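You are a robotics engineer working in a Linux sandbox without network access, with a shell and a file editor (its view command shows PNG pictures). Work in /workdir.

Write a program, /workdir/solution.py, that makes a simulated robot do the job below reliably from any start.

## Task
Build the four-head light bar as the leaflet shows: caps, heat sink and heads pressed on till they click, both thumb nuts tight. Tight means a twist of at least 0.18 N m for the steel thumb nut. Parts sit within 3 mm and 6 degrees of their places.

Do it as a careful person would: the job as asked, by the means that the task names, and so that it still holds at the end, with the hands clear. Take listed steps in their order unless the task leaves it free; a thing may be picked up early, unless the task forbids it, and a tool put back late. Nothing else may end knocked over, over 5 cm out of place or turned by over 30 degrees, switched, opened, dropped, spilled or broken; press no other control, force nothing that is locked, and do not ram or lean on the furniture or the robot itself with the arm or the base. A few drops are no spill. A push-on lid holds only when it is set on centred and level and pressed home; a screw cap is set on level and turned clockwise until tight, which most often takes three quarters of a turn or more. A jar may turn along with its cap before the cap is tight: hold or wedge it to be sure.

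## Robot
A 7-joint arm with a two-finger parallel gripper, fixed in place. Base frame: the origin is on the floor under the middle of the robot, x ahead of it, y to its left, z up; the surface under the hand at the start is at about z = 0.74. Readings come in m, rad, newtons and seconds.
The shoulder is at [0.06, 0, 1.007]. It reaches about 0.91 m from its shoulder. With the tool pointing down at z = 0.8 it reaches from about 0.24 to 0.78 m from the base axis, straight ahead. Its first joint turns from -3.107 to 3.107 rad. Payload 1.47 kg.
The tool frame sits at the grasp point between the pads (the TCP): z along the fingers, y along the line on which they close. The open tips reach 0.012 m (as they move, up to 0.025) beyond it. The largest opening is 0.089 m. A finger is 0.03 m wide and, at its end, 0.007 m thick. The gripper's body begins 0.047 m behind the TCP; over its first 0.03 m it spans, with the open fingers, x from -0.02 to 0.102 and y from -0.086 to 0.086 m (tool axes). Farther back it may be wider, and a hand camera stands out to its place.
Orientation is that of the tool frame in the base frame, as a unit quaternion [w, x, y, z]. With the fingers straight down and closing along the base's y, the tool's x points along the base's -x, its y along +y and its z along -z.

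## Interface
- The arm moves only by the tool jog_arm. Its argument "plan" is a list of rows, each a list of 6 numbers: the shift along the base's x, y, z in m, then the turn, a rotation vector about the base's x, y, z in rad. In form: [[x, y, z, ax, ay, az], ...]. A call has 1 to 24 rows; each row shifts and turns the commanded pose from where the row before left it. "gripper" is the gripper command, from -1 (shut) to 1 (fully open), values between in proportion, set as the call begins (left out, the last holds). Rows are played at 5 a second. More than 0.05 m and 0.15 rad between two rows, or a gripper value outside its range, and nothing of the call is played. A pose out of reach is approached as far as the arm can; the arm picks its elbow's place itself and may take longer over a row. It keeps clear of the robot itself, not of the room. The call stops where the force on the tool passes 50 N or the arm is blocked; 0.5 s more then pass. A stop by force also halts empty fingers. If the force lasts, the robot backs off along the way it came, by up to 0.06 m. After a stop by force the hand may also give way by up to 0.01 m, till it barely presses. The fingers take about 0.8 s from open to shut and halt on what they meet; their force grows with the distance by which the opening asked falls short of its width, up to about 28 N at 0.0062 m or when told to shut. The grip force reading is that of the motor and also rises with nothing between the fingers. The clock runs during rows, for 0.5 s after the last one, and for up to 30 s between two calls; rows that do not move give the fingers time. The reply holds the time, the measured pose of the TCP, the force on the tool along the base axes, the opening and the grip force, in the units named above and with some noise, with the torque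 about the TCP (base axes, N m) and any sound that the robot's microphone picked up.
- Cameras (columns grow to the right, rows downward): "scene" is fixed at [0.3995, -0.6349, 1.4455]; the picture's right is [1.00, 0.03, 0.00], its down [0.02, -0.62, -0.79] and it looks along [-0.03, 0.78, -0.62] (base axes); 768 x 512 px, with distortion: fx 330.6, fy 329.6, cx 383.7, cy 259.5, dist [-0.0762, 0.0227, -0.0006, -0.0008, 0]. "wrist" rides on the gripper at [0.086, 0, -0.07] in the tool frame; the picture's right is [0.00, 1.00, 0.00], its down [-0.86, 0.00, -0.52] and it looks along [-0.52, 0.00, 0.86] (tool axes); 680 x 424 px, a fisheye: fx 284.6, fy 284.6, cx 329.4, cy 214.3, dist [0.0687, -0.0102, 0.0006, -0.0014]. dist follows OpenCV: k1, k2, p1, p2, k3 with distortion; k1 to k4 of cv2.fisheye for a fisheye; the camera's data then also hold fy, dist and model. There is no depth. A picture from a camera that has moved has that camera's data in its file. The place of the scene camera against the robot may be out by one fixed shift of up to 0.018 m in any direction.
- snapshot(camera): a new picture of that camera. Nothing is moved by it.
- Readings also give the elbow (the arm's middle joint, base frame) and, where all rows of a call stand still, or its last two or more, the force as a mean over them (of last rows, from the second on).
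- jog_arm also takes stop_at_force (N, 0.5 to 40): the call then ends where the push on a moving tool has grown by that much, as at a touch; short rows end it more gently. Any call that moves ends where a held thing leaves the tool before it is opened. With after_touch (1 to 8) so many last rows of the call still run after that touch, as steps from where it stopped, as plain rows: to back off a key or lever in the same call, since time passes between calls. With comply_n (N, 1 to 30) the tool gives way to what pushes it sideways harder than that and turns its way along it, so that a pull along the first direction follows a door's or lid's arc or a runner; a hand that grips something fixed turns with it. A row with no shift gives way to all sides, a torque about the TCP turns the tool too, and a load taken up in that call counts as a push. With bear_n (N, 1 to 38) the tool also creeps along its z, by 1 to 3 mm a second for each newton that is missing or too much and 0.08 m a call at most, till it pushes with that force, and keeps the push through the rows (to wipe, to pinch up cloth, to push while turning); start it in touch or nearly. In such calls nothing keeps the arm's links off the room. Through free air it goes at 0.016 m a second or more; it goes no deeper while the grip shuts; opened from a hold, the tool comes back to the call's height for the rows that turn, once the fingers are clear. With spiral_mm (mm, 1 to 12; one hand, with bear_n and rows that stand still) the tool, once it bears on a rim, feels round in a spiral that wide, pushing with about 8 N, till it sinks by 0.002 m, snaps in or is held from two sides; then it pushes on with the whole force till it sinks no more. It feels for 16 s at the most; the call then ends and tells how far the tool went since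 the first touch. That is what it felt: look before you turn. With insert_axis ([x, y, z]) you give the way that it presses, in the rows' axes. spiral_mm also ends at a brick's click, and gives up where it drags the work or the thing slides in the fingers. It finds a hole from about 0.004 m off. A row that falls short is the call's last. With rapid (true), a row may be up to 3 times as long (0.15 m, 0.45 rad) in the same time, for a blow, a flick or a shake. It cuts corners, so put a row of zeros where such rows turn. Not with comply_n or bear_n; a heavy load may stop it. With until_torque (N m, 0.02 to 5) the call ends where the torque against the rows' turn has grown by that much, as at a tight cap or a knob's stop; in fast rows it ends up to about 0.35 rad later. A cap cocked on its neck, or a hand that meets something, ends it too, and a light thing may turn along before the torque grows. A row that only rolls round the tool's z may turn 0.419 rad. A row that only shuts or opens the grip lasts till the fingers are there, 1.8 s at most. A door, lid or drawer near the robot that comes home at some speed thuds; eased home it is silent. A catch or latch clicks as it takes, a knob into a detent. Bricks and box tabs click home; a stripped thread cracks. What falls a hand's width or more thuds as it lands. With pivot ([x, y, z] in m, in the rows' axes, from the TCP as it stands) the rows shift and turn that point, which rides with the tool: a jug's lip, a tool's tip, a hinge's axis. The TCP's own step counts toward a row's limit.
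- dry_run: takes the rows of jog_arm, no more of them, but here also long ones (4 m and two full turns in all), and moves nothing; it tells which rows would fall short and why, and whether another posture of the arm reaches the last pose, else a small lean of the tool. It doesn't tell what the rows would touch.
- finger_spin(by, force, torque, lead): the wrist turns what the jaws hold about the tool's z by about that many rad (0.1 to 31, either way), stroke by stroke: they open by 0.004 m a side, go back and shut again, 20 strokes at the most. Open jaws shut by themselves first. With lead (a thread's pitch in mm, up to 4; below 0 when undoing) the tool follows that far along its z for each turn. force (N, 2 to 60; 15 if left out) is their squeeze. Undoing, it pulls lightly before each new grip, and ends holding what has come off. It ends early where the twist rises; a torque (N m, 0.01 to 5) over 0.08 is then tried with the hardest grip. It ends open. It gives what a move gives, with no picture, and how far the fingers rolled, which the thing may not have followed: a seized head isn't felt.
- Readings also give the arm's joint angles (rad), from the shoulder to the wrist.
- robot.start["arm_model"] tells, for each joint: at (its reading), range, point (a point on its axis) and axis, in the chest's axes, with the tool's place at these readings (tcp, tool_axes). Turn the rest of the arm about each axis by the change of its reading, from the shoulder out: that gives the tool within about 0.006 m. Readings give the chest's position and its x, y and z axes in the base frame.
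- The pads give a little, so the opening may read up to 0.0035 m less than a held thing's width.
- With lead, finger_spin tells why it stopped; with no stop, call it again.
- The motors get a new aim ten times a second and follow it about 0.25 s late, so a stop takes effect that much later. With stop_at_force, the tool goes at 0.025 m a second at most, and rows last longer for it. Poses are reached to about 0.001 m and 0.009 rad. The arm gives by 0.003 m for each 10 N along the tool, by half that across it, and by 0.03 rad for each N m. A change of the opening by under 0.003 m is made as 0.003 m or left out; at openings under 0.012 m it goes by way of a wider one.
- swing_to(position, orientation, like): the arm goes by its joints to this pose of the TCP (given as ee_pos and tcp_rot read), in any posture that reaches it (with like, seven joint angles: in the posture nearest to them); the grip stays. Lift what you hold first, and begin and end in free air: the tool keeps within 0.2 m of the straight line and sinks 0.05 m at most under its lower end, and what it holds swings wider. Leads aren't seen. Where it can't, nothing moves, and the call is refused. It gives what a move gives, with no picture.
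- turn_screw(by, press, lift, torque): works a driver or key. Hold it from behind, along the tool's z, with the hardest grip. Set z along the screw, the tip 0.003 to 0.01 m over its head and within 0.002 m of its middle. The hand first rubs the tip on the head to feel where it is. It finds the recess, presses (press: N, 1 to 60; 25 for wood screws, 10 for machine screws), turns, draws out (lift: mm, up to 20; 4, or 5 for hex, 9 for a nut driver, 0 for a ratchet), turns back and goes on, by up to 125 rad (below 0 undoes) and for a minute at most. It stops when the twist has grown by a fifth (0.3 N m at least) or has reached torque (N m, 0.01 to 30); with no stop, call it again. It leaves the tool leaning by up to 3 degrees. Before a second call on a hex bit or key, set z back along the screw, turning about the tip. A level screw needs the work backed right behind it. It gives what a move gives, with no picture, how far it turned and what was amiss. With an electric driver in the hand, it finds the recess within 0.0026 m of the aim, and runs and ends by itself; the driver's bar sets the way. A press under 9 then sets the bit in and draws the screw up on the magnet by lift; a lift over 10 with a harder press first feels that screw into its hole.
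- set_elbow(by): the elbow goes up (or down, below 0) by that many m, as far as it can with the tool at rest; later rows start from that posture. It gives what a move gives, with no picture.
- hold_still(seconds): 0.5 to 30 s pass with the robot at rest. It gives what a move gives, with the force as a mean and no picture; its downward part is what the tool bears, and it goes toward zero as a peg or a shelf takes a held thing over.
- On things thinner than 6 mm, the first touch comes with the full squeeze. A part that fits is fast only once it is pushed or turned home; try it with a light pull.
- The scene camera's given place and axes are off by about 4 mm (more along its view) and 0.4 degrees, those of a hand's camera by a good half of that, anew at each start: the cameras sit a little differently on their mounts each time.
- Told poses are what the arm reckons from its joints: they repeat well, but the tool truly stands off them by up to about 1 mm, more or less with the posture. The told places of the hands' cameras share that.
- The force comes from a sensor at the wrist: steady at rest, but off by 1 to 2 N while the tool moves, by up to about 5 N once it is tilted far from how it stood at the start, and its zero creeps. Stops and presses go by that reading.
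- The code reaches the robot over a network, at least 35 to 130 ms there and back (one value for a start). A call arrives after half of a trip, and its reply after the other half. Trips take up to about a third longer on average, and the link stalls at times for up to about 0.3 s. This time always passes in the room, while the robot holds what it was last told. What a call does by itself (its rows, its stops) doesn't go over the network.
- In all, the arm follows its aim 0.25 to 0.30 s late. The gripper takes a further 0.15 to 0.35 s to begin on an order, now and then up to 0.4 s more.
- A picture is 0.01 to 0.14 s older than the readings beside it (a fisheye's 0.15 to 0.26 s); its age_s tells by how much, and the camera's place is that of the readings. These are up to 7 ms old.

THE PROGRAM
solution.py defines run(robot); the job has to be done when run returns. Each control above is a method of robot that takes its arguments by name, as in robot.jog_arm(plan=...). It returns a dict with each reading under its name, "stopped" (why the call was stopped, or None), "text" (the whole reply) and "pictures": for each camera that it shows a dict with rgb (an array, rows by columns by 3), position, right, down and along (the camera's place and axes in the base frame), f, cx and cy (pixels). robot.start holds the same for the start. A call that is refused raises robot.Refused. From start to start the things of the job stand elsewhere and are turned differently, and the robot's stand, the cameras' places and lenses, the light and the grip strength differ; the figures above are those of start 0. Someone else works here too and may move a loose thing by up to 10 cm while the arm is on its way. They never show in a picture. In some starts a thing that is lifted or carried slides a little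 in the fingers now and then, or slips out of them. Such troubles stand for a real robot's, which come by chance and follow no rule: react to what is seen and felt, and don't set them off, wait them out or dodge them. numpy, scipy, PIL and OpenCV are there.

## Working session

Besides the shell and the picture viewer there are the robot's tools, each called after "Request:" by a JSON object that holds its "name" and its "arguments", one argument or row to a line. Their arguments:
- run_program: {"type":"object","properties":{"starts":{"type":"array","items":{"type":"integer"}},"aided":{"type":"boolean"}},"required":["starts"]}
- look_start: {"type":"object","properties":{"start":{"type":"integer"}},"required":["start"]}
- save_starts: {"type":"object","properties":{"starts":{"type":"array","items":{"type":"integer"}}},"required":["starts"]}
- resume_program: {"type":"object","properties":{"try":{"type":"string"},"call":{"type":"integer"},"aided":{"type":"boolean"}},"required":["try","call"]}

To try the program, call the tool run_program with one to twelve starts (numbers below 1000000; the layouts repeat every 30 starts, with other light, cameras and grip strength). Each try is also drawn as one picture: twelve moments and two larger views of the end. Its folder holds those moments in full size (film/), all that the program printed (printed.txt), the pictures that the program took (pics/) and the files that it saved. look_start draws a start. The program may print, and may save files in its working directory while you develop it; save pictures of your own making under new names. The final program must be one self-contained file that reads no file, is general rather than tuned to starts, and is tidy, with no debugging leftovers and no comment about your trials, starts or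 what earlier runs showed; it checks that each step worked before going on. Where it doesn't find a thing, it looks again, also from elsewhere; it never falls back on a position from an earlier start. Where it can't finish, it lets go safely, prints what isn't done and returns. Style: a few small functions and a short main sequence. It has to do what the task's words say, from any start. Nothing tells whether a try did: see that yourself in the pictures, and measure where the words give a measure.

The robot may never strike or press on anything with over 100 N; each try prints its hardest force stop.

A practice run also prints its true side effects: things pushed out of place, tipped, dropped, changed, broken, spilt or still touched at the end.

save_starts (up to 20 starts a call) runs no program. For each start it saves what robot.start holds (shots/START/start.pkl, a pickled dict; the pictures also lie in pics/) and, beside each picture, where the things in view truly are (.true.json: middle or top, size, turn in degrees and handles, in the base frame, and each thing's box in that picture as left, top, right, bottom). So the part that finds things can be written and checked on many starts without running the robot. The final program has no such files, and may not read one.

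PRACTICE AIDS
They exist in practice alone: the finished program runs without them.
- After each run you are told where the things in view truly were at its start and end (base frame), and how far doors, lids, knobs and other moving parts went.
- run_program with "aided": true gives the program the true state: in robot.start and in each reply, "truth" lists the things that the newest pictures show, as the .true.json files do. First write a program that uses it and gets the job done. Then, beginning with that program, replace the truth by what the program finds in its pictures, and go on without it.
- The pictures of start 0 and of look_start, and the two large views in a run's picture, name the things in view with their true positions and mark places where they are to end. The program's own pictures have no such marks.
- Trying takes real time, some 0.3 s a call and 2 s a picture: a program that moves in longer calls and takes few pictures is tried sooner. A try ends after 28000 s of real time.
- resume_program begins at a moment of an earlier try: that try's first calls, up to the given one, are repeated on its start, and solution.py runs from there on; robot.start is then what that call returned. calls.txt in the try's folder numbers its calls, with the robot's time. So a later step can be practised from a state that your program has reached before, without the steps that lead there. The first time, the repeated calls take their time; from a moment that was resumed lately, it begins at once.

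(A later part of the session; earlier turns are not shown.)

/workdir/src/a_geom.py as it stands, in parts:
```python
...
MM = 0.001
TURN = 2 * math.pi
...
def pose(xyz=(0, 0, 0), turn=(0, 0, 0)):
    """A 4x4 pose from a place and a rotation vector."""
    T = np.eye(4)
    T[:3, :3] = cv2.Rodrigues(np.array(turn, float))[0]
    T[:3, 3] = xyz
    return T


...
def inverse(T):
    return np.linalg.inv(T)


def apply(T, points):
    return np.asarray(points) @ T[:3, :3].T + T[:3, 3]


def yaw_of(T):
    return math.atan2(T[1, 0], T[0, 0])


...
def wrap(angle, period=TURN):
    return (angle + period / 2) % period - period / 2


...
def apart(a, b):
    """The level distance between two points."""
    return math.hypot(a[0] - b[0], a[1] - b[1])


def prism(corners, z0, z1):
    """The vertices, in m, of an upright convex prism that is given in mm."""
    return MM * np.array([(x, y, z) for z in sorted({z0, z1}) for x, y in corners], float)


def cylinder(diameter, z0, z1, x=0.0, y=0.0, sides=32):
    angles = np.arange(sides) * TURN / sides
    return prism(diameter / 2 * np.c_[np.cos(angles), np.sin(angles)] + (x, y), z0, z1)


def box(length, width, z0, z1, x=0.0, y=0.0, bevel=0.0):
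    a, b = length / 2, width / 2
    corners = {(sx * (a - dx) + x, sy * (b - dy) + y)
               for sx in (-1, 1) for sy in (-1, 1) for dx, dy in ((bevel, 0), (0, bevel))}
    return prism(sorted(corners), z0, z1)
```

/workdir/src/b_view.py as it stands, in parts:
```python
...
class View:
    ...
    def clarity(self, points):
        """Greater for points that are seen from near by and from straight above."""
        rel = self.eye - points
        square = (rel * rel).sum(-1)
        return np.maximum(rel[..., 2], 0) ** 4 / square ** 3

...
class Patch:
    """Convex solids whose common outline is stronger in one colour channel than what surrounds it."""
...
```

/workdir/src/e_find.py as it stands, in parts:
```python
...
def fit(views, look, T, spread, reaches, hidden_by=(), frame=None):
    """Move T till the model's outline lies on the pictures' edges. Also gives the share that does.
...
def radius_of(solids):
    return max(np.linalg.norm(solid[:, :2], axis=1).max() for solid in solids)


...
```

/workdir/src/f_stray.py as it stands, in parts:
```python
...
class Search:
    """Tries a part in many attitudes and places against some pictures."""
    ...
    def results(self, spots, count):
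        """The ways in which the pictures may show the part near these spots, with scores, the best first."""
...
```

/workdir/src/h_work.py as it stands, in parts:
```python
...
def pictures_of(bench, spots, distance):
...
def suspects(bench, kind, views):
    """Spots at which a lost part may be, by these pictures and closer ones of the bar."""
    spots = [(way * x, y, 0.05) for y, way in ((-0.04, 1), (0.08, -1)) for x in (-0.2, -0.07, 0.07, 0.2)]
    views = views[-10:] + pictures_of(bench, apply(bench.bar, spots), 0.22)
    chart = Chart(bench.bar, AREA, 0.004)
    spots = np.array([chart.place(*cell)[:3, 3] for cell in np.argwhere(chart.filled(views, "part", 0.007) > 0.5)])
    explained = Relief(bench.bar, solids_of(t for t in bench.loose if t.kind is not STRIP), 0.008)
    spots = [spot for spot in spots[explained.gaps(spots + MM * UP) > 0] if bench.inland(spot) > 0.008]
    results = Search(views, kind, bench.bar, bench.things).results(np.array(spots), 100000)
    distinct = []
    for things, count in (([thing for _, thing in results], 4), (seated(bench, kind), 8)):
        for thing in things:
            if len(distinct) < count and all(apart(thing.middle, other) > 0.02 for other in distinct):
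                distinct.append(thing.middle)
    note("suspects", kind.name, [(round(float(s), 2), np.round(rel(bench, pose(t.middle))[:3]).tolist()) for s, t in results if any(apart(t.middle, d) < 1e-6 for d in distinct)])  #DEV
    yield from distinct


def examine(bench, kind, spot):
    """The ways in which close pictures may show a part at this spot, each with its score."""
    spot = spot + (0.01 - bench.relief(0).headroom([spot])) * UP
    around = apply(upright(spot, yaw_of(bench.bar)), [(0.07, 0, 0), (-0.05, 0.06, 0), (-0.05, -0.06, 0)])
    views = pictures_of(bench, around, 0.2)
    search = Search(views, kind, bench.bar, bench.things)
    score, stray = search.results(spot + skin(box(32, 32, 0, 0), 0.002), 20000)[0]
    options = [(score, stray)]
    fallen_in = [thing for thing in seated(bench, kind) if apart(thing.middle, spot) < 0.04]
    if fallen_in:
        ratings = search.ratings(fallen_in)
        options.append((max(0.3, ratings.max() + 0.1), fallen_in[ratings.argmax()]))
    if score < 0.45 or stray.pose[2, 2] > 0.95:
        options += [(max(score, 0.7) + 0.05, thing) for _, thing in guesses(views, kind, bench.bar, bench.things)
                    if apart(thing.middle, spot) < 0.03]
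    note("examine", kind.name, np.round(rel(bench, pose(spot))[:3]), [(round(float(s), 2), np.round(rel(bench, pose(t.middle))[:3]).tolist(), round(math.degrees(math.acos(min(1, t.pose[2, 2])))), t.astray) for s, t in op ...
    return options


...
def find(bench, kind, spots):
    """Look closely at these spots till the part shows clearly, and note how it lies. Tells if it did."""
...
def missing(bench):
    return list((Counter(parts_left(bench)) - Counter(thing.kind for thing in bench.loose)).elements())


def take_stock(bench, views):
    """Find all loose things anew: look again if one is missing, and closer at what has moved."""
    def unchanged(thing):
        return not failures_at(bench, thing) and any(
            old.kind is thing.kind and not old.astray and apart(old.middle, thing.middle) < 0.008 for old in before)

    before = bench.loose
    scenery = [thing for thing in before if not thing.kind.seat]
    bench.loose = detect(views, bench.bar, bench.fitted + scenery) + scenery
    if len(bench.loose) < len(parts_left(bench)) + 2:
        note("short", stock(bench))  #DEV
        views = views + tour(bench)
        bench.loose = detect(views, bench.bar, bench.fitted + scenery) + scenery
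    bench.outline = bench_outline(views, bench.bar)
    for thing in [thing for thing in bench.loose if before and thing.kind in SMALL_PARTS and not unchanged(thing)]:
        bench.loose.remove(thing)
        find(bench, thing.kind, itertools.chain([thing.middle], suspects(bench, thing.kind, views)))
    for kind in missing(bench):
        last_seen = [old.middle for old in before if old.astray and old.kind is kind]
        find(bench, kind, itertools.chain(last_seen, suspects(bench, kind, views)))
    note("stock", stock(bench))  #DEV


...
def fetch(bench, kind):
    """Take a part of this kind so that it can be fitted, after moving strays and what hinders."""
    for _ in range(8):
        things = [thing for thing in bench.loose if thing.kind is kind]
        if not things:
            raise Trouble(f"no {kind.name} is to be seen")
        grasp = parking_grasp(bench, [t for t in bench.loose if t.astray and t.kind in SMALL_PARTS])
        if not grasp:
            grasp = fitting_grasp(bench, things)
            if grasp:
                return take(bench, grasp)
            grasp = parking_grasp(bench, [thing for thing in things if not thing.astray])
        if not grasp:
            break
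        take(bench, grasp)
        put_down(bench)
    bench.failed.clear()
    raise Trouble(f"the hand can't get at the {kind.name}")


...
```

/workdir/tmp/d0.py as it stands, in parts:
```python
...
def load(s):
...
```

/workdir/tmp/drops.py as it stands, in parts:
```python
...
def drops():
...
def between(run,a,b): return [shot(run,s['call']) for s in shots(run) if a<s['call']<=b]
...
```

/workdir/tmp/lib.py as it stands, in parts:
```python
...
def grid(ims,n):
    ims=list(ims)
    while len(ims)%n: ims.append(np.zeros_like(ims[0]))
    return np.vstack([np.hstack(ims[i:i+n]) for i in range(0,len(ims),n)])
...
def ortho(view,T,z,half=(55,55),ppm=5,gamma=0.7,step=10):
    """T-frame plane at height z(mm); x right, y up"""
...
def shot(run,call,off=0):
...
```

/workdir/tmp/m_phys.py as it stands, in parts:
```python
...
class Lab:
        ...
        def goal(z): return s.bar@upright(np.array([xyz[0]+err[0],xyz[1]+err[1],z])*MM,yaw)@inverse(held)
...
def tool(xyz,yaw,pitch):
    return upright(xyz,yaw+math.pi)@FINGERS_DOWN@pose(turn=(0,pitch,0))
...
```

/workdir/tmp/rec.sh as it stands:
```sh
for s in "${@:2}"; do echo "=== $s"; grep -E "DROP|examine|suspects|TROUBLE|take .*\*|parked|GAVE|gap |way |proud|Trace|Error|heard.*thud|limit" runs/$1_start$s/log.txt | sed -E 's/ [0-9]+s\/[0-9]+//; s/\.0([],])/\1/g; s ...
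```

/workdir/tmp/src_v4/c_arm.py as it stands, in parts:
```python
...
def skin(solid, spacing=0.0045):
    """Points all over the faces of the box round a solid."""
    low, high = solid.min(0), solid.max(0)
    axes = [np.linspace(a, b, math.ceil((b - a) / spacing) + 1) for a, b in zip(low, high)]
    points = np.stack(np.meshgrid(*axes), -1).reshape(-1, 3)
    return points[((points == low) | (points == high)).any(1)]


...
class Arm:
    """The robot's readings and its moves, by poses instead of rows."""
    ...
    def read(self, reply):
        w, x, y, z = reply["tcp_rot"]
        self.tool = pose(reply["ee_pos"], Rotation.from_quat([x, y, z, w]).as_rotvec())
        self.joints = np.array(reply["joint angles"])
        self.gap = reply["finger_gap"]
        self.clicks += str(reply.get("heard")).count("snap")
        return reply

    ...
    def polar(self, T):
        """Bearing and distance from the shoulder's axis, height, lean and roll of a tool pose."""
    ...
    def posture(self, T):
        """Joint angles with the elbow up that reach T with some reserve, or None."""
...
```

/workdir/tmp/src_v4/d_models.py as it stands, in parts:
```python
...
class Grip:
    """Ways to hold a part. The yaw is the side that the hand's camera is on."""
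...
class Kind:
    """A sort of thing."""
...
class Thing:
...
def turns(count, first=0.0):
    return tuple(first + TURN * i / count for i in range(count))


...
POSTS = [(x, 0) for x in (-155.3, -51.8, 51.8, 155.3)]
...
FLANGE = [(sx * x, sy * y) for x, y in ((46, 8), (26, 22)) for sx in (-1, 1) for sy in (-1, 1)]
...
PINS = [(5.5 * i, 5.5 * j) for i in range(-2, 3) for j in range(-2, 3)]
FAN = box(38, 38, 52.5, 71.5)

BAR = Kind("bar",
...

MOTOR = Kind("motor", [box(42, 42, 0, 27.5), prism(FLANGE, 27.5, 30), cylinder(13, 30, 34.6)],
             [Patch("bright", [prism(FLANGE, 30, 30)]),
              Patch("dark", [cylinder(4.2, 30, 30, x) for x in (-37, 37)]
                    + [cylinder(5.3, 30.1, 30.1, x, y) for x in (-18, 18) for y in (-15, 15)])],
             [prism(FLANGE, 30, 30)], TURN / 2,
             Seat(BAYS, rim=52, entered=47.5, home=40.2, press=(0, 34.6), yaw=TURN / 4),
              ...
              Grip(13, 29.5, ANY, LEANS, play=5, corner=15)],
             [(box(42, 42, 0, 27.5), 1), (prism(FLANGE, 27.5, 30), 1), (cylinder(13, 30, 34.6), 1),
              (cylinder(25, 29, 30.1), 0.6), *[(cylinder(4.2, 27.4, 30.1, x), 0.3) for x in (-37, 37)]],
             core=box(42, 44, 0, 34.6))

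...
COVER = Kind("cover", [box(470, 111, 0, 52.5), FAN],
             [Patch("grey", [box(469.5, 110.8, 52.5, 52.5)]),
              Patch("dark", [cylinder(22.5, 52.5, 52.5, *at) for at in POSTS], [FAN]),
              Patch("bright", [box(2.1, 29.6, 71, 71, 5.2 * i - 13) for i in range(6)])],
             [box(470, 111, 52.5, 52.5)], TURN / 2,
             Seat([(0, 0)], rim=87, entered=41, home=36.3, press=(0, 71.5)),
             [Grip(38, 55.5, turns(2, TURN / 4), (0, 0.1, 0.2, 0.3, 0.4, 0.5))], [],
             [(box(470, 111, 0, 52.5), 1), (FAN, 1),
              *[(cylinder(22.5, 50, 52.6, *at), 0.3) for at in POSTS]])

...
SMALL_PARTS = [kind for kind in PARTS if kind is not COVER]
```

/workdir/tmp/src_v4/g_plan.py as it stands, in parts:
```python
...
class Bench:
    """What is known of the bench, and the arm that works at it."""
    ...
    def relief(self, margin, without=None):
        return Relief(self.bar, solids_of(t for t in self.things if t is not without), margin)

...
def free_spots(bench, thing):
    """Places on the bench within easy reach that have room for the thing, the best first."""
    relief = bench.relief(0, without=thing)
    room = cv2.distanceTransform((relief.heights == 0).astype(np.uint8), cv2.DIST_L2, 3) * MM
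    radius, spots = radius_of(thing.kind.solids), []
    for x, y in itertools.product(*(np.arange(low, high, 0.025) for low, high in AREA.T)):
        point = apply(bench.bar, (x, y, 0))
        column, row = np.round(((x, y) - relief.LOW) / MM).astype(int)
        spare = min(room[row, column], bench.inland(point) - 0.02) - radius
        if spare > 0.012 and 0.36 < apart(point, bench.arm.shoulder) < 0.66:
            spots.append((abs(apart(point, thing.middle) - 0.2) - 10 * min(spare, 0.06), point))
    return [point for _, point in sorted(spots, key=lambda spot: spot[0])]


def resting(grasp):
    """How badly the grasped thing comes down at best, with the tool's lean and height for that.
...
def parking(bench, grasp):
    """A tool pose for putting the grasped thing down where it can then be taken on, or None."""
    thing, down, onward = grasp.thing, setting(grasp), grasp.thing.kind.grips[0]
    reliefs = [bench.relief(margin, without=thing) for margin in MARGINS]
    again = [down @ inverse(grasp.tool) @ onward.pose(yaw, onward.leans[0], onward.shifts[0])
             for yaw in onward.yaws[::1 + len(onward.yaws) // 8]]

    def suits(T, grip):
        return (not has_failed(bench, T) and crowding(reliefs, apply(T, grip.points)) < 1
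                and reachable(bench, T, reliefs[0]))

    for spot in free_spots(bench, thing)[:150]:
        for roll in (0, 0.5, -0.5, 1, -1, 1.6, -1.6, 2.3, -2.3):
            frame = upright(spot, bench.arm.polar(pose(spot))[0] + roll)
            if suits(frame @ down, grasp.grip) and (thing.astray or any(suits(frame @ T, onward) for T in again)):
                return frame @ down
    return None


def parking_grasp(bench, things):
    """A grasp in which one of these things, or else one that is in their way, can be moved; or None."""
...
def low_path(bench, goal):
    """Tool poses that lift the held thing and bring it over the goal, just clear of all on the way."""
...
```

View /workdir/tmp/l.png

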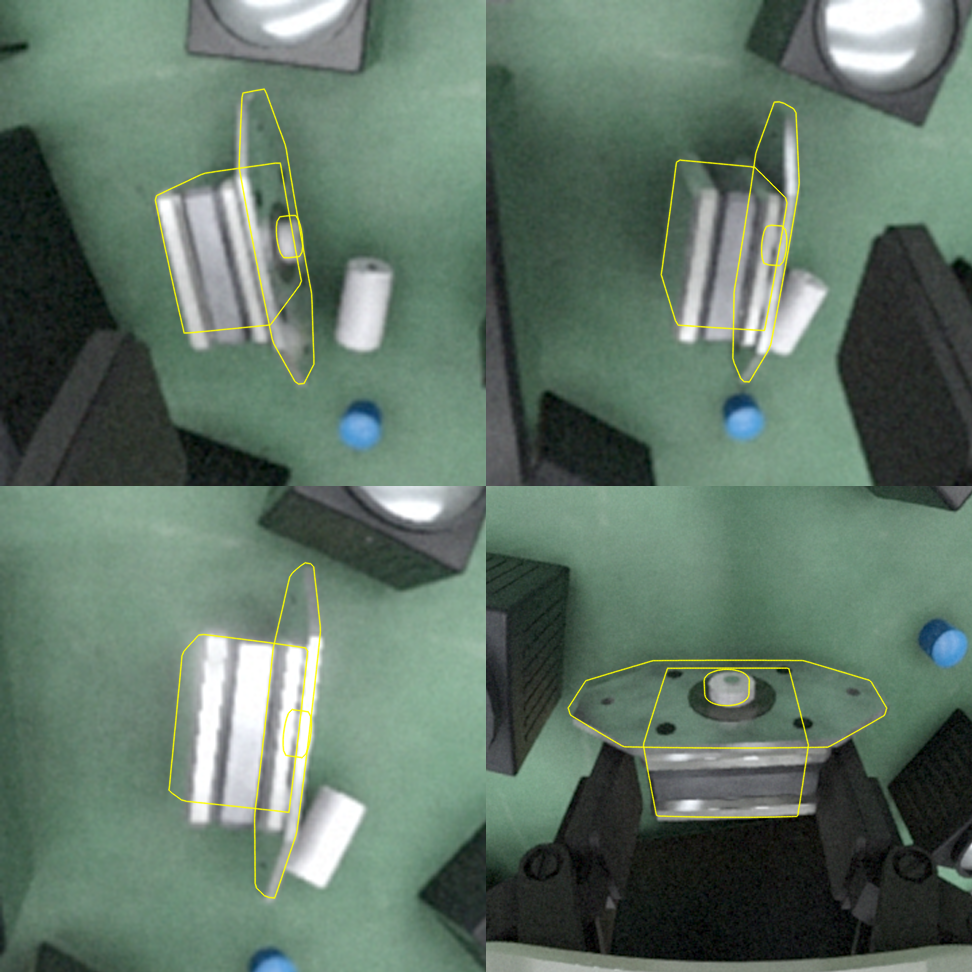

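```bash
cd /workdir && for s in 149 152 155 161; do grep -E "examine cover" runs/020_start$s/log.txt | sed -E 's/.*TRUE/TRUE/' | uniq | tr '\n' ' '; grep -E "DROP cover| slip |examine cover" runs/020_start$s/log.txt | head -3 | cut -c1-70| tr '\n' ' '; echo; done; grep -B3 -A4 "cover slipped" runs/016_start6[07]/log.txt | cut -c1-220;  python - <<'EOF'
exec(open('/workdir/tmp/lib.py').read())
import re
ims=[]
for s in (149,152,155,161):
    run=f'020_start{s}'
    c=int(re.search(r'#(\d+) \S+ examine cover',open(f'runs/{run}/log.txt').read())[1])
    v=shot(run,c); ims.append((255*(v.rgb[:,:,::-1]/255.)**0.7).astype(np.uint8))
    print([t for t in v.s['truth'] if 'cover' in t['name']])
cv2.imwrite('tmp/l.png',grid(ims,2))
EOF
```

```text
TRUE [-4.0, -38.0, 76.0] 45 #49 81s/199 DROP cover bar #53 90s/209 slip [-4.21, -40.86, 169.7, 3.14, 0.0] #306 560s/1762 examine cover [-4.0, -41.0, 50.0] [(-0.3, [9.0, -28.0,  
TRUE [4.0, 39.0, 76.0] 45 #200 383s/1067 DROP cover bar #204 391s/1076 slip [15.5, 37.53, 169.8, 3.14, 0.01] #316 589s/1745 examine cover [15.0, 37.0, 50.0] [(-0.1, [27.0, 35.0, 6 
TRUE [-27.0, 40.0, 76.0] 45 #52 80s/207 DROP cover bar #56 88s/215 slip [-38.74, 18.97, 170.11, 3.14, 0.0] #126 190s/499 examine cover [-39.0, 19.0, 50.0] [(-0.09, [-28.0, 32.0, 
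TRUE [18.0, -39.0, 76.0] 45 #53 83s/196 DROP cover bar #57 92s/206 slip [28.85, -11.96, 169.4, 0.0, 0.0] #319 613s/1853 examine cover [29.0, -12.0, 50.0] [(-0.12, [41.0, -17.0 
runs/016_start60/log.txt-#507 907s/1853 close [-0.96, 0.22, 0.0] -0.000766 0.543
runs/016_start60/log.txt-#508 909s/1855 gripped 40 [0.08, 0.05, -0.21]
runs/016_start60/log.txt-#509 911s/1859   > jog_arm stopped in row 5: the held thing left the tool {}
runs/016_start60/log.txt:#509 911s/1859 TROUBLE the cover slipped out
runs/016_start60/log.txt-#539 940s/1918 stock peg strip [-105, -105] (0.87, 0.82); cover [49, 133] (0.6, 0.62); leaflet [457, -311] (0.51, 0.5); thumb nut [52, -141] (0.83, 0.99); thumb nut [-185, -178] (0.83, 0.95); hea
runs/016_start60/log.txt-#539 940s/1918 take cover [49.01, 132.9, 0.0, 0.04, 0.0] w 38 play 7 lean 0 skew 0 cost 0.0112
runs/016_start60/log.txt-#542 954s/1930 hover [-0.67, -0.01, 0.0] 0.000241 0.603
runs/016_start60/log.txt-#547 961s/1938 close [-0.64, 0.42, 0.0] -0.000342 0.541
--
runs/016_start67/log.txt-#427 724s/1276 close [-0.65, 0.17, -0.0] 0.00292 0.643
runs/016_start67/log.txt-#428 726s/1279 gripped 40 [0.86, -0.33, -0.08]
runs/016_start67/log.txt-#429 728s/1281   > jog_arm stopped in row 5: the held thing left the tool {}
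runs/016_start67/log.txt:#429 728s/1281 TROUBLE the cover slipped out
runs/016_start67/log.txt-#459 756s/1349 stock peg strip [-1, -152] (0.91, 0.56); cover [-2, 139] (0.66, 0.65); thumb nut [284, 104] (0.85, 0.98); thumb nut [-278, 23] (0.72, 0.96); head [473, 106] (0.8, 0.82); head [355,
runs/016_start67/log.txt-#459 756s/1349 take cover [-2.38, 138.84, 0.0, 0.01, 0.0] w 38 play 7 lean 0 skew 0 cost 0.00938
runs/016_start67/log.txt-#462 774s/1366 hover [-0.0, -1.59, 0.0] -0.000712 0.703
runs/016_start67/log.txt-#467 781s/1375 close [-0.77, 0.21, -0.0] 0.00439 0.648
[{'name': 'long bar cover', 'centre': [0.546, 0.055, 0.816], 'size': [0.47, 0.111, 0.072], 'yaw': -90.0, 'tilt': 45, 'foot_top_z': [0.751, 0.88]}]
[{'name': 'long bar cover', 'centre': [0.574, 0.147, 0.816], 'size': [0.47, 0.111, 0.072], 'yaw': -90.0, 'tilt': 45, 'foot_top_z': [0.751, 0.88]}]
[{'name': 'long bar cover', 'centre': [0.674, 0.128, 0.816], 'size': [0.47, 0.111, 0.072], 'yaw': -90.0, 'tilt': 45, 'foot_top_z': [0.751, 0.88]}]
[{'name': 'long bar cover', 'centre': [0.546, 0.182, 0.816], 'size': [0.47, 0.111, 0.072], 'yaw': -90.0, 'tilt': 45, 'foot_top_z': [0.751, 0.88]}]
```

View /workdir/tmp/l.png

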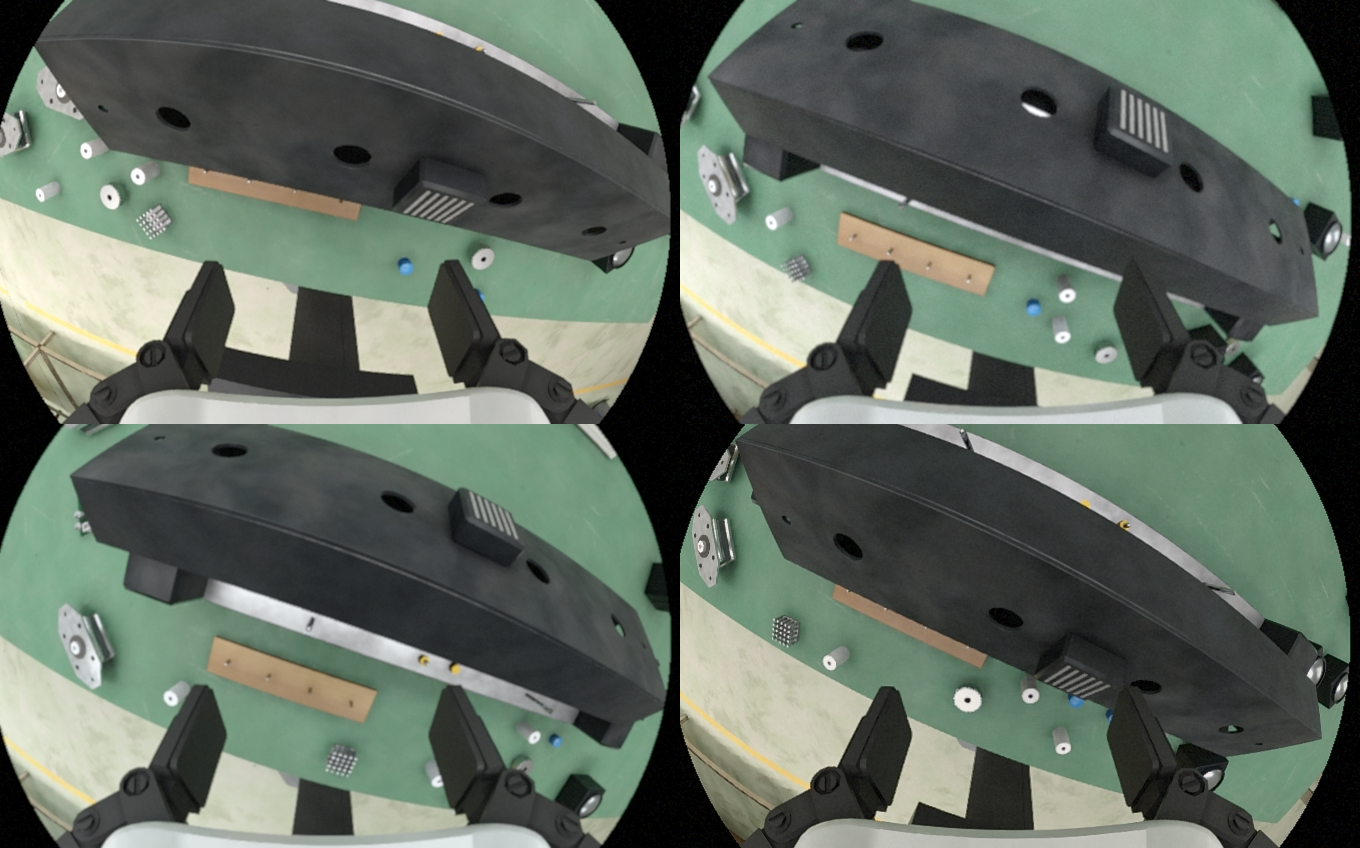

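```bash
cd /workdir && python - <<'EOF'
exec(open('/workdir/tmp/lib.py').read())
run='020_start165'
s=shot(run,842); m=[t for t in s.loose if t.kind is MOTOR and t.astray][0]
print(m.pose.round(2))
sg=np.sign(m.pose[2,1])
# frame: x = motor x, y = motor z, z = up side face
F=m.pose@np.array([[1,0,0,0],[0,0,sg,0],[0,1,0,0.017],[0,0,0,1.]])
ims=[ortho(shot(run,c),F,22,half=(50,25),ppm=6) for c in (759,762,765,842)]
cv2.imwrite('tmp/l.png',grid(ims,2))
EOF
```

```text
[[ 0.98  0.05 -0.19  0.58]
 [-0.19 -0.   -0.98 -0.08]
 [-0.05  1.    0.01  0.76]
 [ 0.    0.    0.    1.  ]]
```

View /workdir/tmp/l.png

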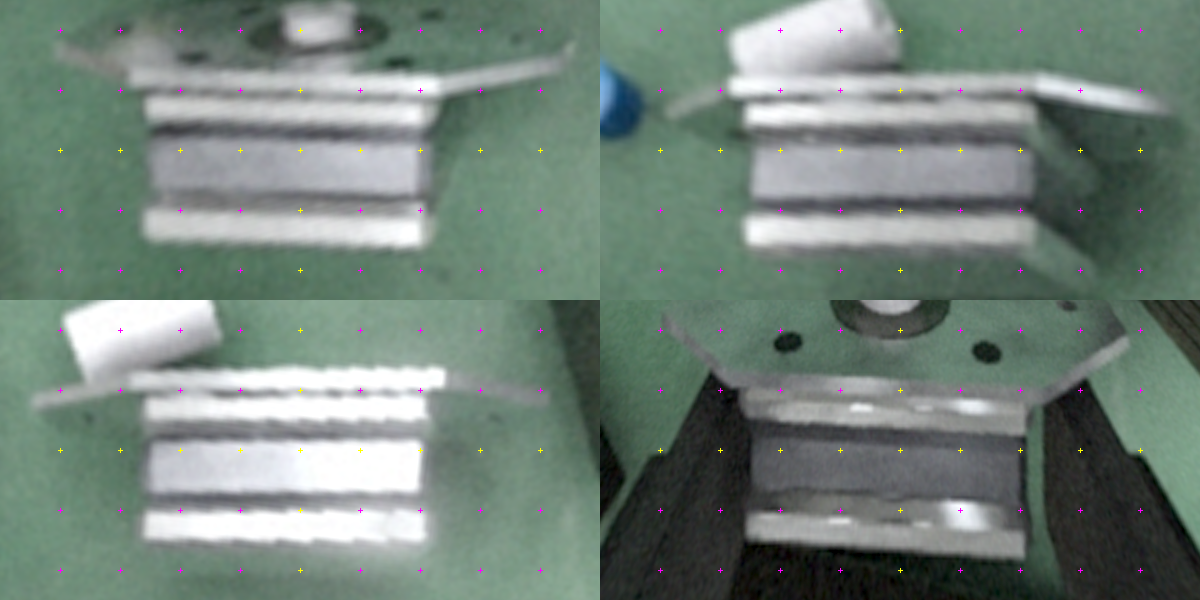

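```bash
cd /workdir && grep -h -A3 "take motor " runs/020_start15[03]/log.txt | grep gripped | head -3; grep -h -A3 "take cover" runs/020_start15[25]/log.txt | grep gripped | head -3; python - <<'EOF'
def sub(path, old, new, n=1):
    s=open(path).read(); assert s.count(old)==n,(path,old,s.count(old)); open(path,'w').write(s.replace(old,new))
d='src/d_models.py'
sub(d,'Kind("motor", [box(42, 42, 0, 27.5)','Kind("motor", [box(48, 42, 0, 27.5)')
sub(d,'''[(box(42, 42, 0, 27.5), 1), (prism(FLANGE, 27.5, 30), 1), (cylinder(13, 30, 34.6), 1),
''','''[(box(47.5, 42, 0, 5.3), 1), (box(46, 40, 5.3, 21), 0.7), (box(47.5, 42, 21, 26), 1),
              (prism(FLANGE, 27.5, 30), 1), (cylinder(13, 30, 34.6), 1),
''')
sub(d,'core=box(42, 44, 0, 34.6)','core=box(49.5, 44, 0, 34.6)')
sub(d,'FAN = box(38, 38, 52.5, 71.5)\n','FAN = box(39, 39, 52.5, 71.5)\nSLATS = [box(2.1, 29.6, 71, 71.6, 5.2 * i - 13) for i in range(6)]\n')
sub(d,'Patch("bright", [box(2.1, 29.6, 71, 71, 5.2 * i - 13) for i in range(6)])]','Patch("bright", SLATS)]')
sub(d,'[Grip(38, 55.5,','[Grip(39, 55.5,')
sub(d,'''             [(box(470, 111, 0, 52.5), 1), (FAN, 1),
              *[(cylinder(22.5, 50, 52.6, *at), 0.3) for at in POSTS]])''','''             [(box(470, 111, 0, 52.5), 0.3), (FAN, 0.3), *[(slat, 1) for slat in SLATS],
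              *[(cylinder(22.5, 50, 52.6, *at), 0.1) for at in POSTS]],
             core=FAN)''')
f='src/f_stray.py'
s=open(f).read().rstrip('\n')+'''


class CoverSearch(Search):
    """The cover is hollow, so that it can hang on the bar at any slant. It keeps about parallel to it."""

    def clearance(self, turns, places):
        return np.full(len(places), 0.003)

    def dropped(self, spots):
        count, random, bar = len(spots), self.random, inverse(self.relief.to_bar)
        angles = np.c_[random.uniform(-1.7, 1.7, count), random.normal(yaw_of(bar), 0.06, count)]
        heights = bar[2, 3] + random.uniform(0.035, 0.13, count)
        return Rotation.from_euler("xz", angles).as_matrix(), np.c_[spots[:, :2], heights]


def search_for(views, kind, bar, known):
    return (CoverSearch if kind is COVER else Search)(views, kind, bar, known)


'''
open(f,'w').write(s)
sub('src/h_work.py','Search(views, kind, bench.bar, bench.things)','search_for(views, kind, bench.bar, bench.things)',2)
EOF
cat > tmp/s18.py <<'EOF'
exec(open('/workdir/tmp/lib.py').read()); exec(open('/workdir/tmp/drops.py').read())
import time, types
from multiprocessing import Pool
def rel(bar,t):
    R=inverse(bar)@t.pose; a=Rotation.from_matrix(R[:3,:3]).as_euler('xyz',degrees=True)
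    return np.round(apply(inverse(bar),t.middle)/MM,1).tolist(), np.round(a,1).tolist()
def one(s):
    run=f'020_start{s}'; log=open(f'/workdir/runs/{run}/log.txt').read()
    c=int(re.search(r'#(\d+) \S+ TROUBLE the cover slipped',log)[1])
    vs=between(run,c,c+33)[:10]; v=vs[0]
    tr=[t for x in vs for t in x.s['truth'] if 'cover' in t['name']][0]; P=np.array(tr['centre'])
    slip=np.array(eval(re.search(r' slip (\[.*?\])',log)[1]))[:3]*MM
    known=[t for t in v.fitted+v.loose if t.kind is not COVER]
    out=f"{s} true {np.round(apply(inverse(v.bar),P)/MM)}"
    for name,spots,n,views in (('near',apply(v.bar,slip)+skin(box(32,32,0,0),0.002),20000,sorted(vs,key=lambda x:-x.clarity(P))[:3]),('wide',apply(v.bar,np.random.default_rng(0).uniform((-0.25,-0.12,0),(0.25,0.12,0),(3000,3))),100000,vs)):
        t=time.time(); sc,th=search_for(views,COVER,v.bar,known).results(spots,n)[0]
        T,share=fit(views[:],COVER.look,th.pose,[0.003]*3+[0.03,0.01,0.01],(4,3,2),frame=th.pose)
        out+=f"\n   {name} {sc:.2f} {rel(v.bar,th)} fit {share:.2f} {rel(v.bar,Thing(COVER,T))} {time.time()-t:.0f}s"
    return out
with Pool(2) as p:
    for l in p.imap(one,(149,152,155,161,158)): print(l,flush=True)
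EOF
export OMP_NUM_THREADS=1 OPENBLAS_NUM_THREADS=1; timeout 550 python tmp/s18.py
```

```text
#615 1159s/2974 gripped 44 [-0.22, 0.02, 0.25]
#631 1187s/3012 gripped 44 [0.04, 0.48, -0.12]
#864 1704s/4352 gripped 43.9 [0.12, -0.07, 0.4]
#200 383s/1067 gripped 40 [-0.12, 0.08, 0.39]
#52 80s/207 gripped 40 [-0.75, -0.01, -0.04]
149 true [ -4. -38.  76.]
   near 0.36 ([-4.5, -40.1, 74.2], [45.1, 0.6, -0.1]) fit 0.45 ([-4.5, -39.3, 76.0], [44.9, 0.2, -0.0]) 16s
   wide 0.73 ([-5.9, -39.9, 74.6], [45.0, 0.4, -0.1]) fit 0.40 ([-4.6, -39.2, 76.3], [44.9, 0.1, -0.0]) 36s
152 true [ 4. 39. 76.]
   near 0.48 ([3.6, 39.9, 74.9], [-45.0, -0.0, -0.1]) fit 0.53 ([3.5, 39.6, 76.4], [-45.0, 0.0, -0.0]) 17s
   wide 0.45 ([6.2, 39.6, 76.0], [-44.7, 0.3, 0.0]) fit 0.50 ([3.5, 39.4, 76.3], [-44.9, 0.0, 0.0]) 36s
155 true [-27.  40.  76.]
   near 0.53 ([-27.8, 39.5, 74.7], [-45.9, 0.0, -0.1]) fit 0.56 ([-27.8, 39.5, 76.3], [-45.0, 0.1, 0.1]) 11s
   wide 0.61 ([-28.0, 40.6, 72.5], [-43.6, -0.2, -0.1]) fit 0.50 ([-27.7, 39.4, 76.2], [-44.9, 0.0, 0.1]) 34s
161 true [ 18. -39.  76.]
   near 0.19 ([18.5, -39.1, 76.5], [47.4, -0.4, 0.2]) fit 0.38 ([18.2, -39.5, 76.4], [44.8, 0.0, 0.0]) 9s
   wide 0.63 ([18.8, -39.6, 75.8], [45.2, 0.1, 0.0]) fit 0.35 ([18.3, -39.6, 76.1], [44.7, 0.1, -0.0]) 33s
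158 true [ 1.  0. 71.]
   near 0.49 ([0.7, 0.8, 72.8], [0.6, -0.1, 0.0]) fit 0.79 ([0.7, 0.3, 72.9], [0.1, 0.0, -0.1]) 11s
   wide 0.55 ([1.8, -0.1, 70.6], [0.9, -0.6, 0.2]) fit 0.69 ([0.7, 0.2, 72.8], [-0.2, 0.0, -0.1]) 28s
```

```bash
cd /workdir && python - <<'EOF'
def sub(path, old, new, n=1):
    s=open(path).read(); assert s.count(old)==n,(path,old,s.count(old)); open(path,'w').write(s.replace(old,new))
f='src/f_stray.py'
sub(f,'''np.c_[spots[:, :2], heights]
''','''np.c_[spots[:, :2], heights]

    def results(self, spots, count):
        score, cover = super().results(spots, count)[0]
        cover.pose, share = fit(self.views, COVER.look, cover.pose, [0.003] * 3 + [0.03, 0.01, 0.01], (4, 3, 2),
                                frame=cover.pose)
        return [(max(score, share), cover)]
''')
g='src/g_plan.py'
sub(g,'''    """Places on the bench within easy reach that have room for the thing, the best first."""
    relief = bench.relief(0, without=thing)
    room = cv2.distanceTransform((relief.heights == 0).astype(np.uint8), cv2.DIST_L2, 3) * MM
    radius, spots = radius_of(thing.kind.solids), []
''','''    """Places on the bench that have room for the thing, the best first. The cover lies along the bar."""
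    relief = bench.relief(0, without=thing)
    radius, length = (0.05, 400) if thing.kind is COVER else (radius_of(thing.kind.solids), 1)
    room = cv2.distanceTransform((relief.heights == 0).astype(np.uint8), cv2.DIST_L2, 3) * MM
    room, spots = ndimage.minimum_filter1d(room, length), []
''')
sub(g,'''        if spare > 0.012 and 0.36 < apart(point, bench.arm.shoulder) < 0.66:
            spots.append((abs(apart(point, thing.middle) - 0.2) - 10 * min(spare, 0.06), point))
''','''        stretch = max(0.0, abs(apart(point, bench.arm.shoulder) - 0.51) - 0.15)
        if spare > 0.012 and stretch < 0.12:
            spots.append((abs(apart(point, thing.middle) - 0.2) - 10 * min(spare, 0.06) + 20 * stretch, point))
''')
sub(g,'''        for roll in (0, 0.5, -0.5, 1, -1, 1.6, -1.6, 2.3, -2.3):
            frame = upright(spot, bench.arm.polar(pose(spot))[0] + roll)
''','''        yaws = bench.arm.polar(pose(spot))[0] + np.array([0, 0.5, -0.5, 1, -1, 1.6, -1.6, 2.3, -2.3])
        if thing.kind is COVER:
            yaws = [yaw_of(bench.bar) - yaw_of(rest) + turn for turn in turns(2)]
            yaws.sort(key=lambda yaw: abs(wrap(yaw - yaw_of(bench.bar) - TURN / 4)))
        for frame in (upright(spot, yaw) for yaw in yaws):
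''')
sub(g,'''    again = [down @ inverse(grasp.tool) @ onward.pose(''','''    rest = down @ inverse(grasp.tool)
    again = [rest @ onward.pose(''')
h='src/h_work.py'
sub(h,'views = pictures_of(bench, around, 0.2)','views = pictures_of(bench, around, max(0.2, 0.7 * kind.size))')
sub(h,'[t for t in bench.loose if t.astray and t.kind in SMALL_PARTS]','[thing for thing in bench.loose if thing.astray]')
sub(h,'''    for thing in [thing for thing in bench.loose if before and thing.kind in SMALL_PARTS and not unchanged(thing)]:
        bench.loose.remove(thing)
        find(bench, thing.kind, itertools.chain([thing.middle], suspects(bench, thing.kind, views)))
    for kind in missing(bench):
        last_seen = [old.middle for old in before if old.astray and old.kind is kind]
        find(bench, kind, itertools.chain(last_seen, suspects(bench, kind, views)))
''','''    moved = [thing for thing in bench.loose if before and thing.kind.seat and not unchanged(thing)]
    bench.loose = [thing for thing in bench.loose if thing not in moved]
    for kind in missing(bench):
        hints = [hint.middle for hint in moved + [old for old in before if old.astray] if hint.kind is kind
                 and all(apart(hint.middle, thing.middle) > 0.01 for thing in bench.loose if thing.kind is kind)]
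        find(bench, kind, itertools.chain(hints, suspects(bench, kind, views)))
''')
EOF
cat > tmp/s19.py <<'EOF'
exec(open('/workdir/tmp/lib.py').read()); exec(open('/workdir/tmp/drops.py').read())
import time, types
from multiprocessing import Pool
def rel(bar,T):
    R=inverse(bar)@T; a=Rotation.from_matrix(R[:3,:3]).as_euler('xyz',degrees=True)
    return np.round(R[:3,3]/MM).tolist(), np.round(a).tolist()
def one(s):
    run=f'020_start{s}'; log=open(f'/workdir/runs/{run}/log.txt').read()
    c=int(re.search(r'#(\d+) \S+ TROUBLE the cover slipped',log)[1])
    v=shot(run,c+3)
    start=pickle.load(open(f"/workdir/runs/{run}/start.pkl",'rb')); arm=Arm(types.SimpleNamespace(start=start))
    out=[]
    for mid,tilt in (((0,39.5,76.3),-45),((0,-39.5,76.3),45),((10,125,55.5),-90),((0,100,62),-30),((0,0,72.5),0),((0,12,125),5)):
        bench=Bench(arm,v.fitted,[t for t in v.loose if t.kind is not COVER],outline=v.s['state']['outline'])
        T=v.bar@pose(np.array(mid)*MM,(math.radians(tilt),0,0))@pose(-COVER.middle)
        th=Thing(COVER,T,True); bench.loose.append(th); t=time.time()
        g=parking_grasp(bench,[th]); line=f"{s} {mid} {tilt} d{apart(th.middle,arm.shoulder):.2f}"
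        if g is None: line+=' NO GRASP'
        elif g.thing is not th: line+=' NEIGHBOUR'
        else:
            cc,L,h=resting(g); goal=parking(bench,g); end=goal@inverse(g.tool)
            line+=f" w{g.grip.width:.0f} lean{g.lean:5.2f} at{np.round(g.tool[:3,3]/MM).tolist()} roll{arm.polar(g.pose)[5]:4.1f} c{g.cost:4.1f} -> L{L:5.2f} {rel(v.bar,end)} roll{arm.polar(goal)[5]:4.1f}"
            bench.loose.remove(th); bench.held=g; arm.tool=g.pose
            path=low_path(bench,goal)
            line+=f" n{len(path)} unreach{sum(arm.posture(p) is None for p in path)} up{(path[0][2,3]-g.pose[2,3])/MM:.0f}"
        out.append(line+f" {time.time()-t:.0f}s")
    return '\n'.join(out)
with Pool(2) as p:
    for l in p.imap(one,(149,155,161,158)): print(l,flush=True)
EOF
export OMP_NUM_THREADS=1 OPENBLAS_NUM_THREADS=1; timeout 550 python tmp/s19.py
```

```text
149 (0, 39.5, 76.3) -45 d0.57 w39 lean 0.00 at[0.0, -3.0, 82.0] roll-0.1 c 1.5 -> L 0.70 ([70.0, 137.0, 5.0], [-5.0, 0.0, 0.0]) roll 0.0 n9 unreach0 up98 2s
149 (0, -39.5, 76.3) 45 d0.49 NO GRASP 4s
149 (10, 125, 55.5) -90 d0.65 NO GRASP 4s
149 (0, 100, 62) -30 d0.63 w39 lean 0.00 at[0.0, 0.0, 85.0] roll-0.1 c 1.6 -> L 0.45 ([70.0, 137.0, 4.0], [-4.0, 0.0, 0.0]) roll 0.0 n6 unreach0 up68 4s
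149 (0, 0, 72.5) 0 d0.53 w39 lean 0.00 at[0.0, -0.0, 82.0] roll 1.5 c 1.3 -> L 0.00 ([70.0, 140.0, 0.0], [-0.0, 0.0, -0.0]) roll 1.6 n10 unreach0 up93 2s
149 (0, 12, 125) 5 d0.54 w39 lean 0.00 at[0.0, 2.0, 82.0] roll-0.1 c 1.2 -> L 0.00 ([70.0, 143.0, 5.0], [5.0, 0.0, 0.0]) roll 0.0 n10 unreach0 up44 2s
155 (0, 39.5, 76.3) -45 d0.62 w39 lean 0.00 at[0.0, -3.0, 82.0] roll-0.2 c 1.5 -> L 0.70 ([-5.0, 137.0, 5.0], [-5.0, 0.0, 0.0]) roll-0.1 n9 unreach0 up98 2s
155 (0, -39.5, 76.3) 45 d0.54 w39 lean 0.00 at[0.0, 3.0, 82.0] roll-0.2 c 1.7 -> L-0.45 ([-30.0, 128.0, 18.0], [19.0, -0.0, 180.0]) roll 3.0 n33 unreach0 up106 2s
155 (10, 125, 55.5) -90 d0.71 NO GRASP 6s
155 (0, 100, 62) -30 d0.68 w39 lean 0.15 at[0.0, -8.0, 81.0] roll-0.1 c 1.7 -> L 0.60 ([-5.0, 137.0, 4.0], [-4.0, 0.0, 0.0]) roll-0.1 n6 unreach0 up67 3s
155 (0, 0, 72.5) 0 d0.58 NO GRASP 9s
155 (0, 12, 125) 5 d0.59 NO GRASP 9s
161 (0, 39.5, 76.3) -45 d0.60 w39 lean 0.00 at[0.0, -3.0, 82.0] roll-0.3 c 1.5 -> L 0.70 ([570.0, -88.0, 5.0], [-5.0, 0.0, -0.0]) roll 0.7 n39 unreach0 up98 2s
161 (0, -39.5, 76.3) 45 d0.53 w39 lean 0.00 at[0.0, 3.0, 82.0] roll-0.4 c 1.7 -> L-0.45 ([570.0, -73.0, 18.0], [19.0, 0.0, -0.0]) roll 0.7 n34 unreach0 up98 2s
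161 (10, 125, 55.5) -90 d0.68 NO GRASP 6s
161 (0, 100, 62) -30 d0.66 w39 lean 0.00 at[0.0, 0.0, 85.0] roll-0.3 c 1.6 -> L 0.45 ([570.0, -88.0, 4.0], [-4.0, 0.0, -0.0]) roll 0.7 n38 unreach0 up67 4s
161 (0, 0, 72.5) 0 d0.56 w39 lean 0.00 at[0.0, -0.0, 82.0] roll 1.2 c 1.2 -> L 0.00 ([570.0, -85.0, 0.0], [0.0, -0.0, 180.0]) roll-0.9 n42 unreach14 up93 4s
161 (0, 12, 125) 5 d0.57 w39 lean 0.00 at[0.0, 2.0, 82.0] roll-0.4 c 1.2 -> L 0.00 ([570.0, -82.0, 5.0], [5.0, 0.0, -0.0]) roll 0.7 n42 unreach0 up44 3s
158 (0, 39.5, 76.3) -45 d0.53 w39 lean 0.00 at[0.0, -3.0, 82.0] roll-0.1 c 1.5 -> L 0.70 ([-55.0, 137.0, 5.0], [-5.0, -0.0, 0.0]) roll-0.2 n9 unreach0 up98 2s
158 (0, -39.5, 76.3) 45 d0.46 w39 lean 0.00 at[0.0, 3.0, 82.0] roll-0.1 c 1.7 -> L-0.45 ([-55.0, 128.0, 18.0], [19.0, 0.0, 180.0]) roll 3.0 n33 unreach0 up106 2s
158 (10, 125, 55.5) -90 d0.62 w39 lean 0.00 at[0.0, -16.0, 74.0] roll-0.0 c 2.0 -> L 1.30 ([545.0, -120.0, 15.0], [-16.0, -0.0, 0.0]) roll 0.9 n38 unreach0 up69 3s
158 (0, 100, 62) -30 d0.59 w39 lean 0.00 at[0.0, 0.0, 85.0] roll-0.1 c 1.6 -> L 0.45 ([-55.0, 137.0, 4.0], [-4.0, -0.0, 0.0]) roll-0.2 n6 unreach0 up67 3s
158 (0, 0, 72.5) 0 d0.49 w39 lean 0.00 at[-0.0, 0.0, 82.0] roll 1.5 c 1.3 -> L 0.00 ([-55.0, 140.0, 0.0], [-0.0, 0.0, 0.0]) roll 1.4 n10 unreach0 up93 3s
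158 (0, 12, 125) 5 d0.51 w39 lean 0.00 at[0.0, 2.0, 82.0] roll-0.1 c 1.2 -> L 0.00 ([-55.0, 143.0, 5.0], [5.0, -0.0, 0.0]) roll-0.2 n9 unreach0 up44 3s
```

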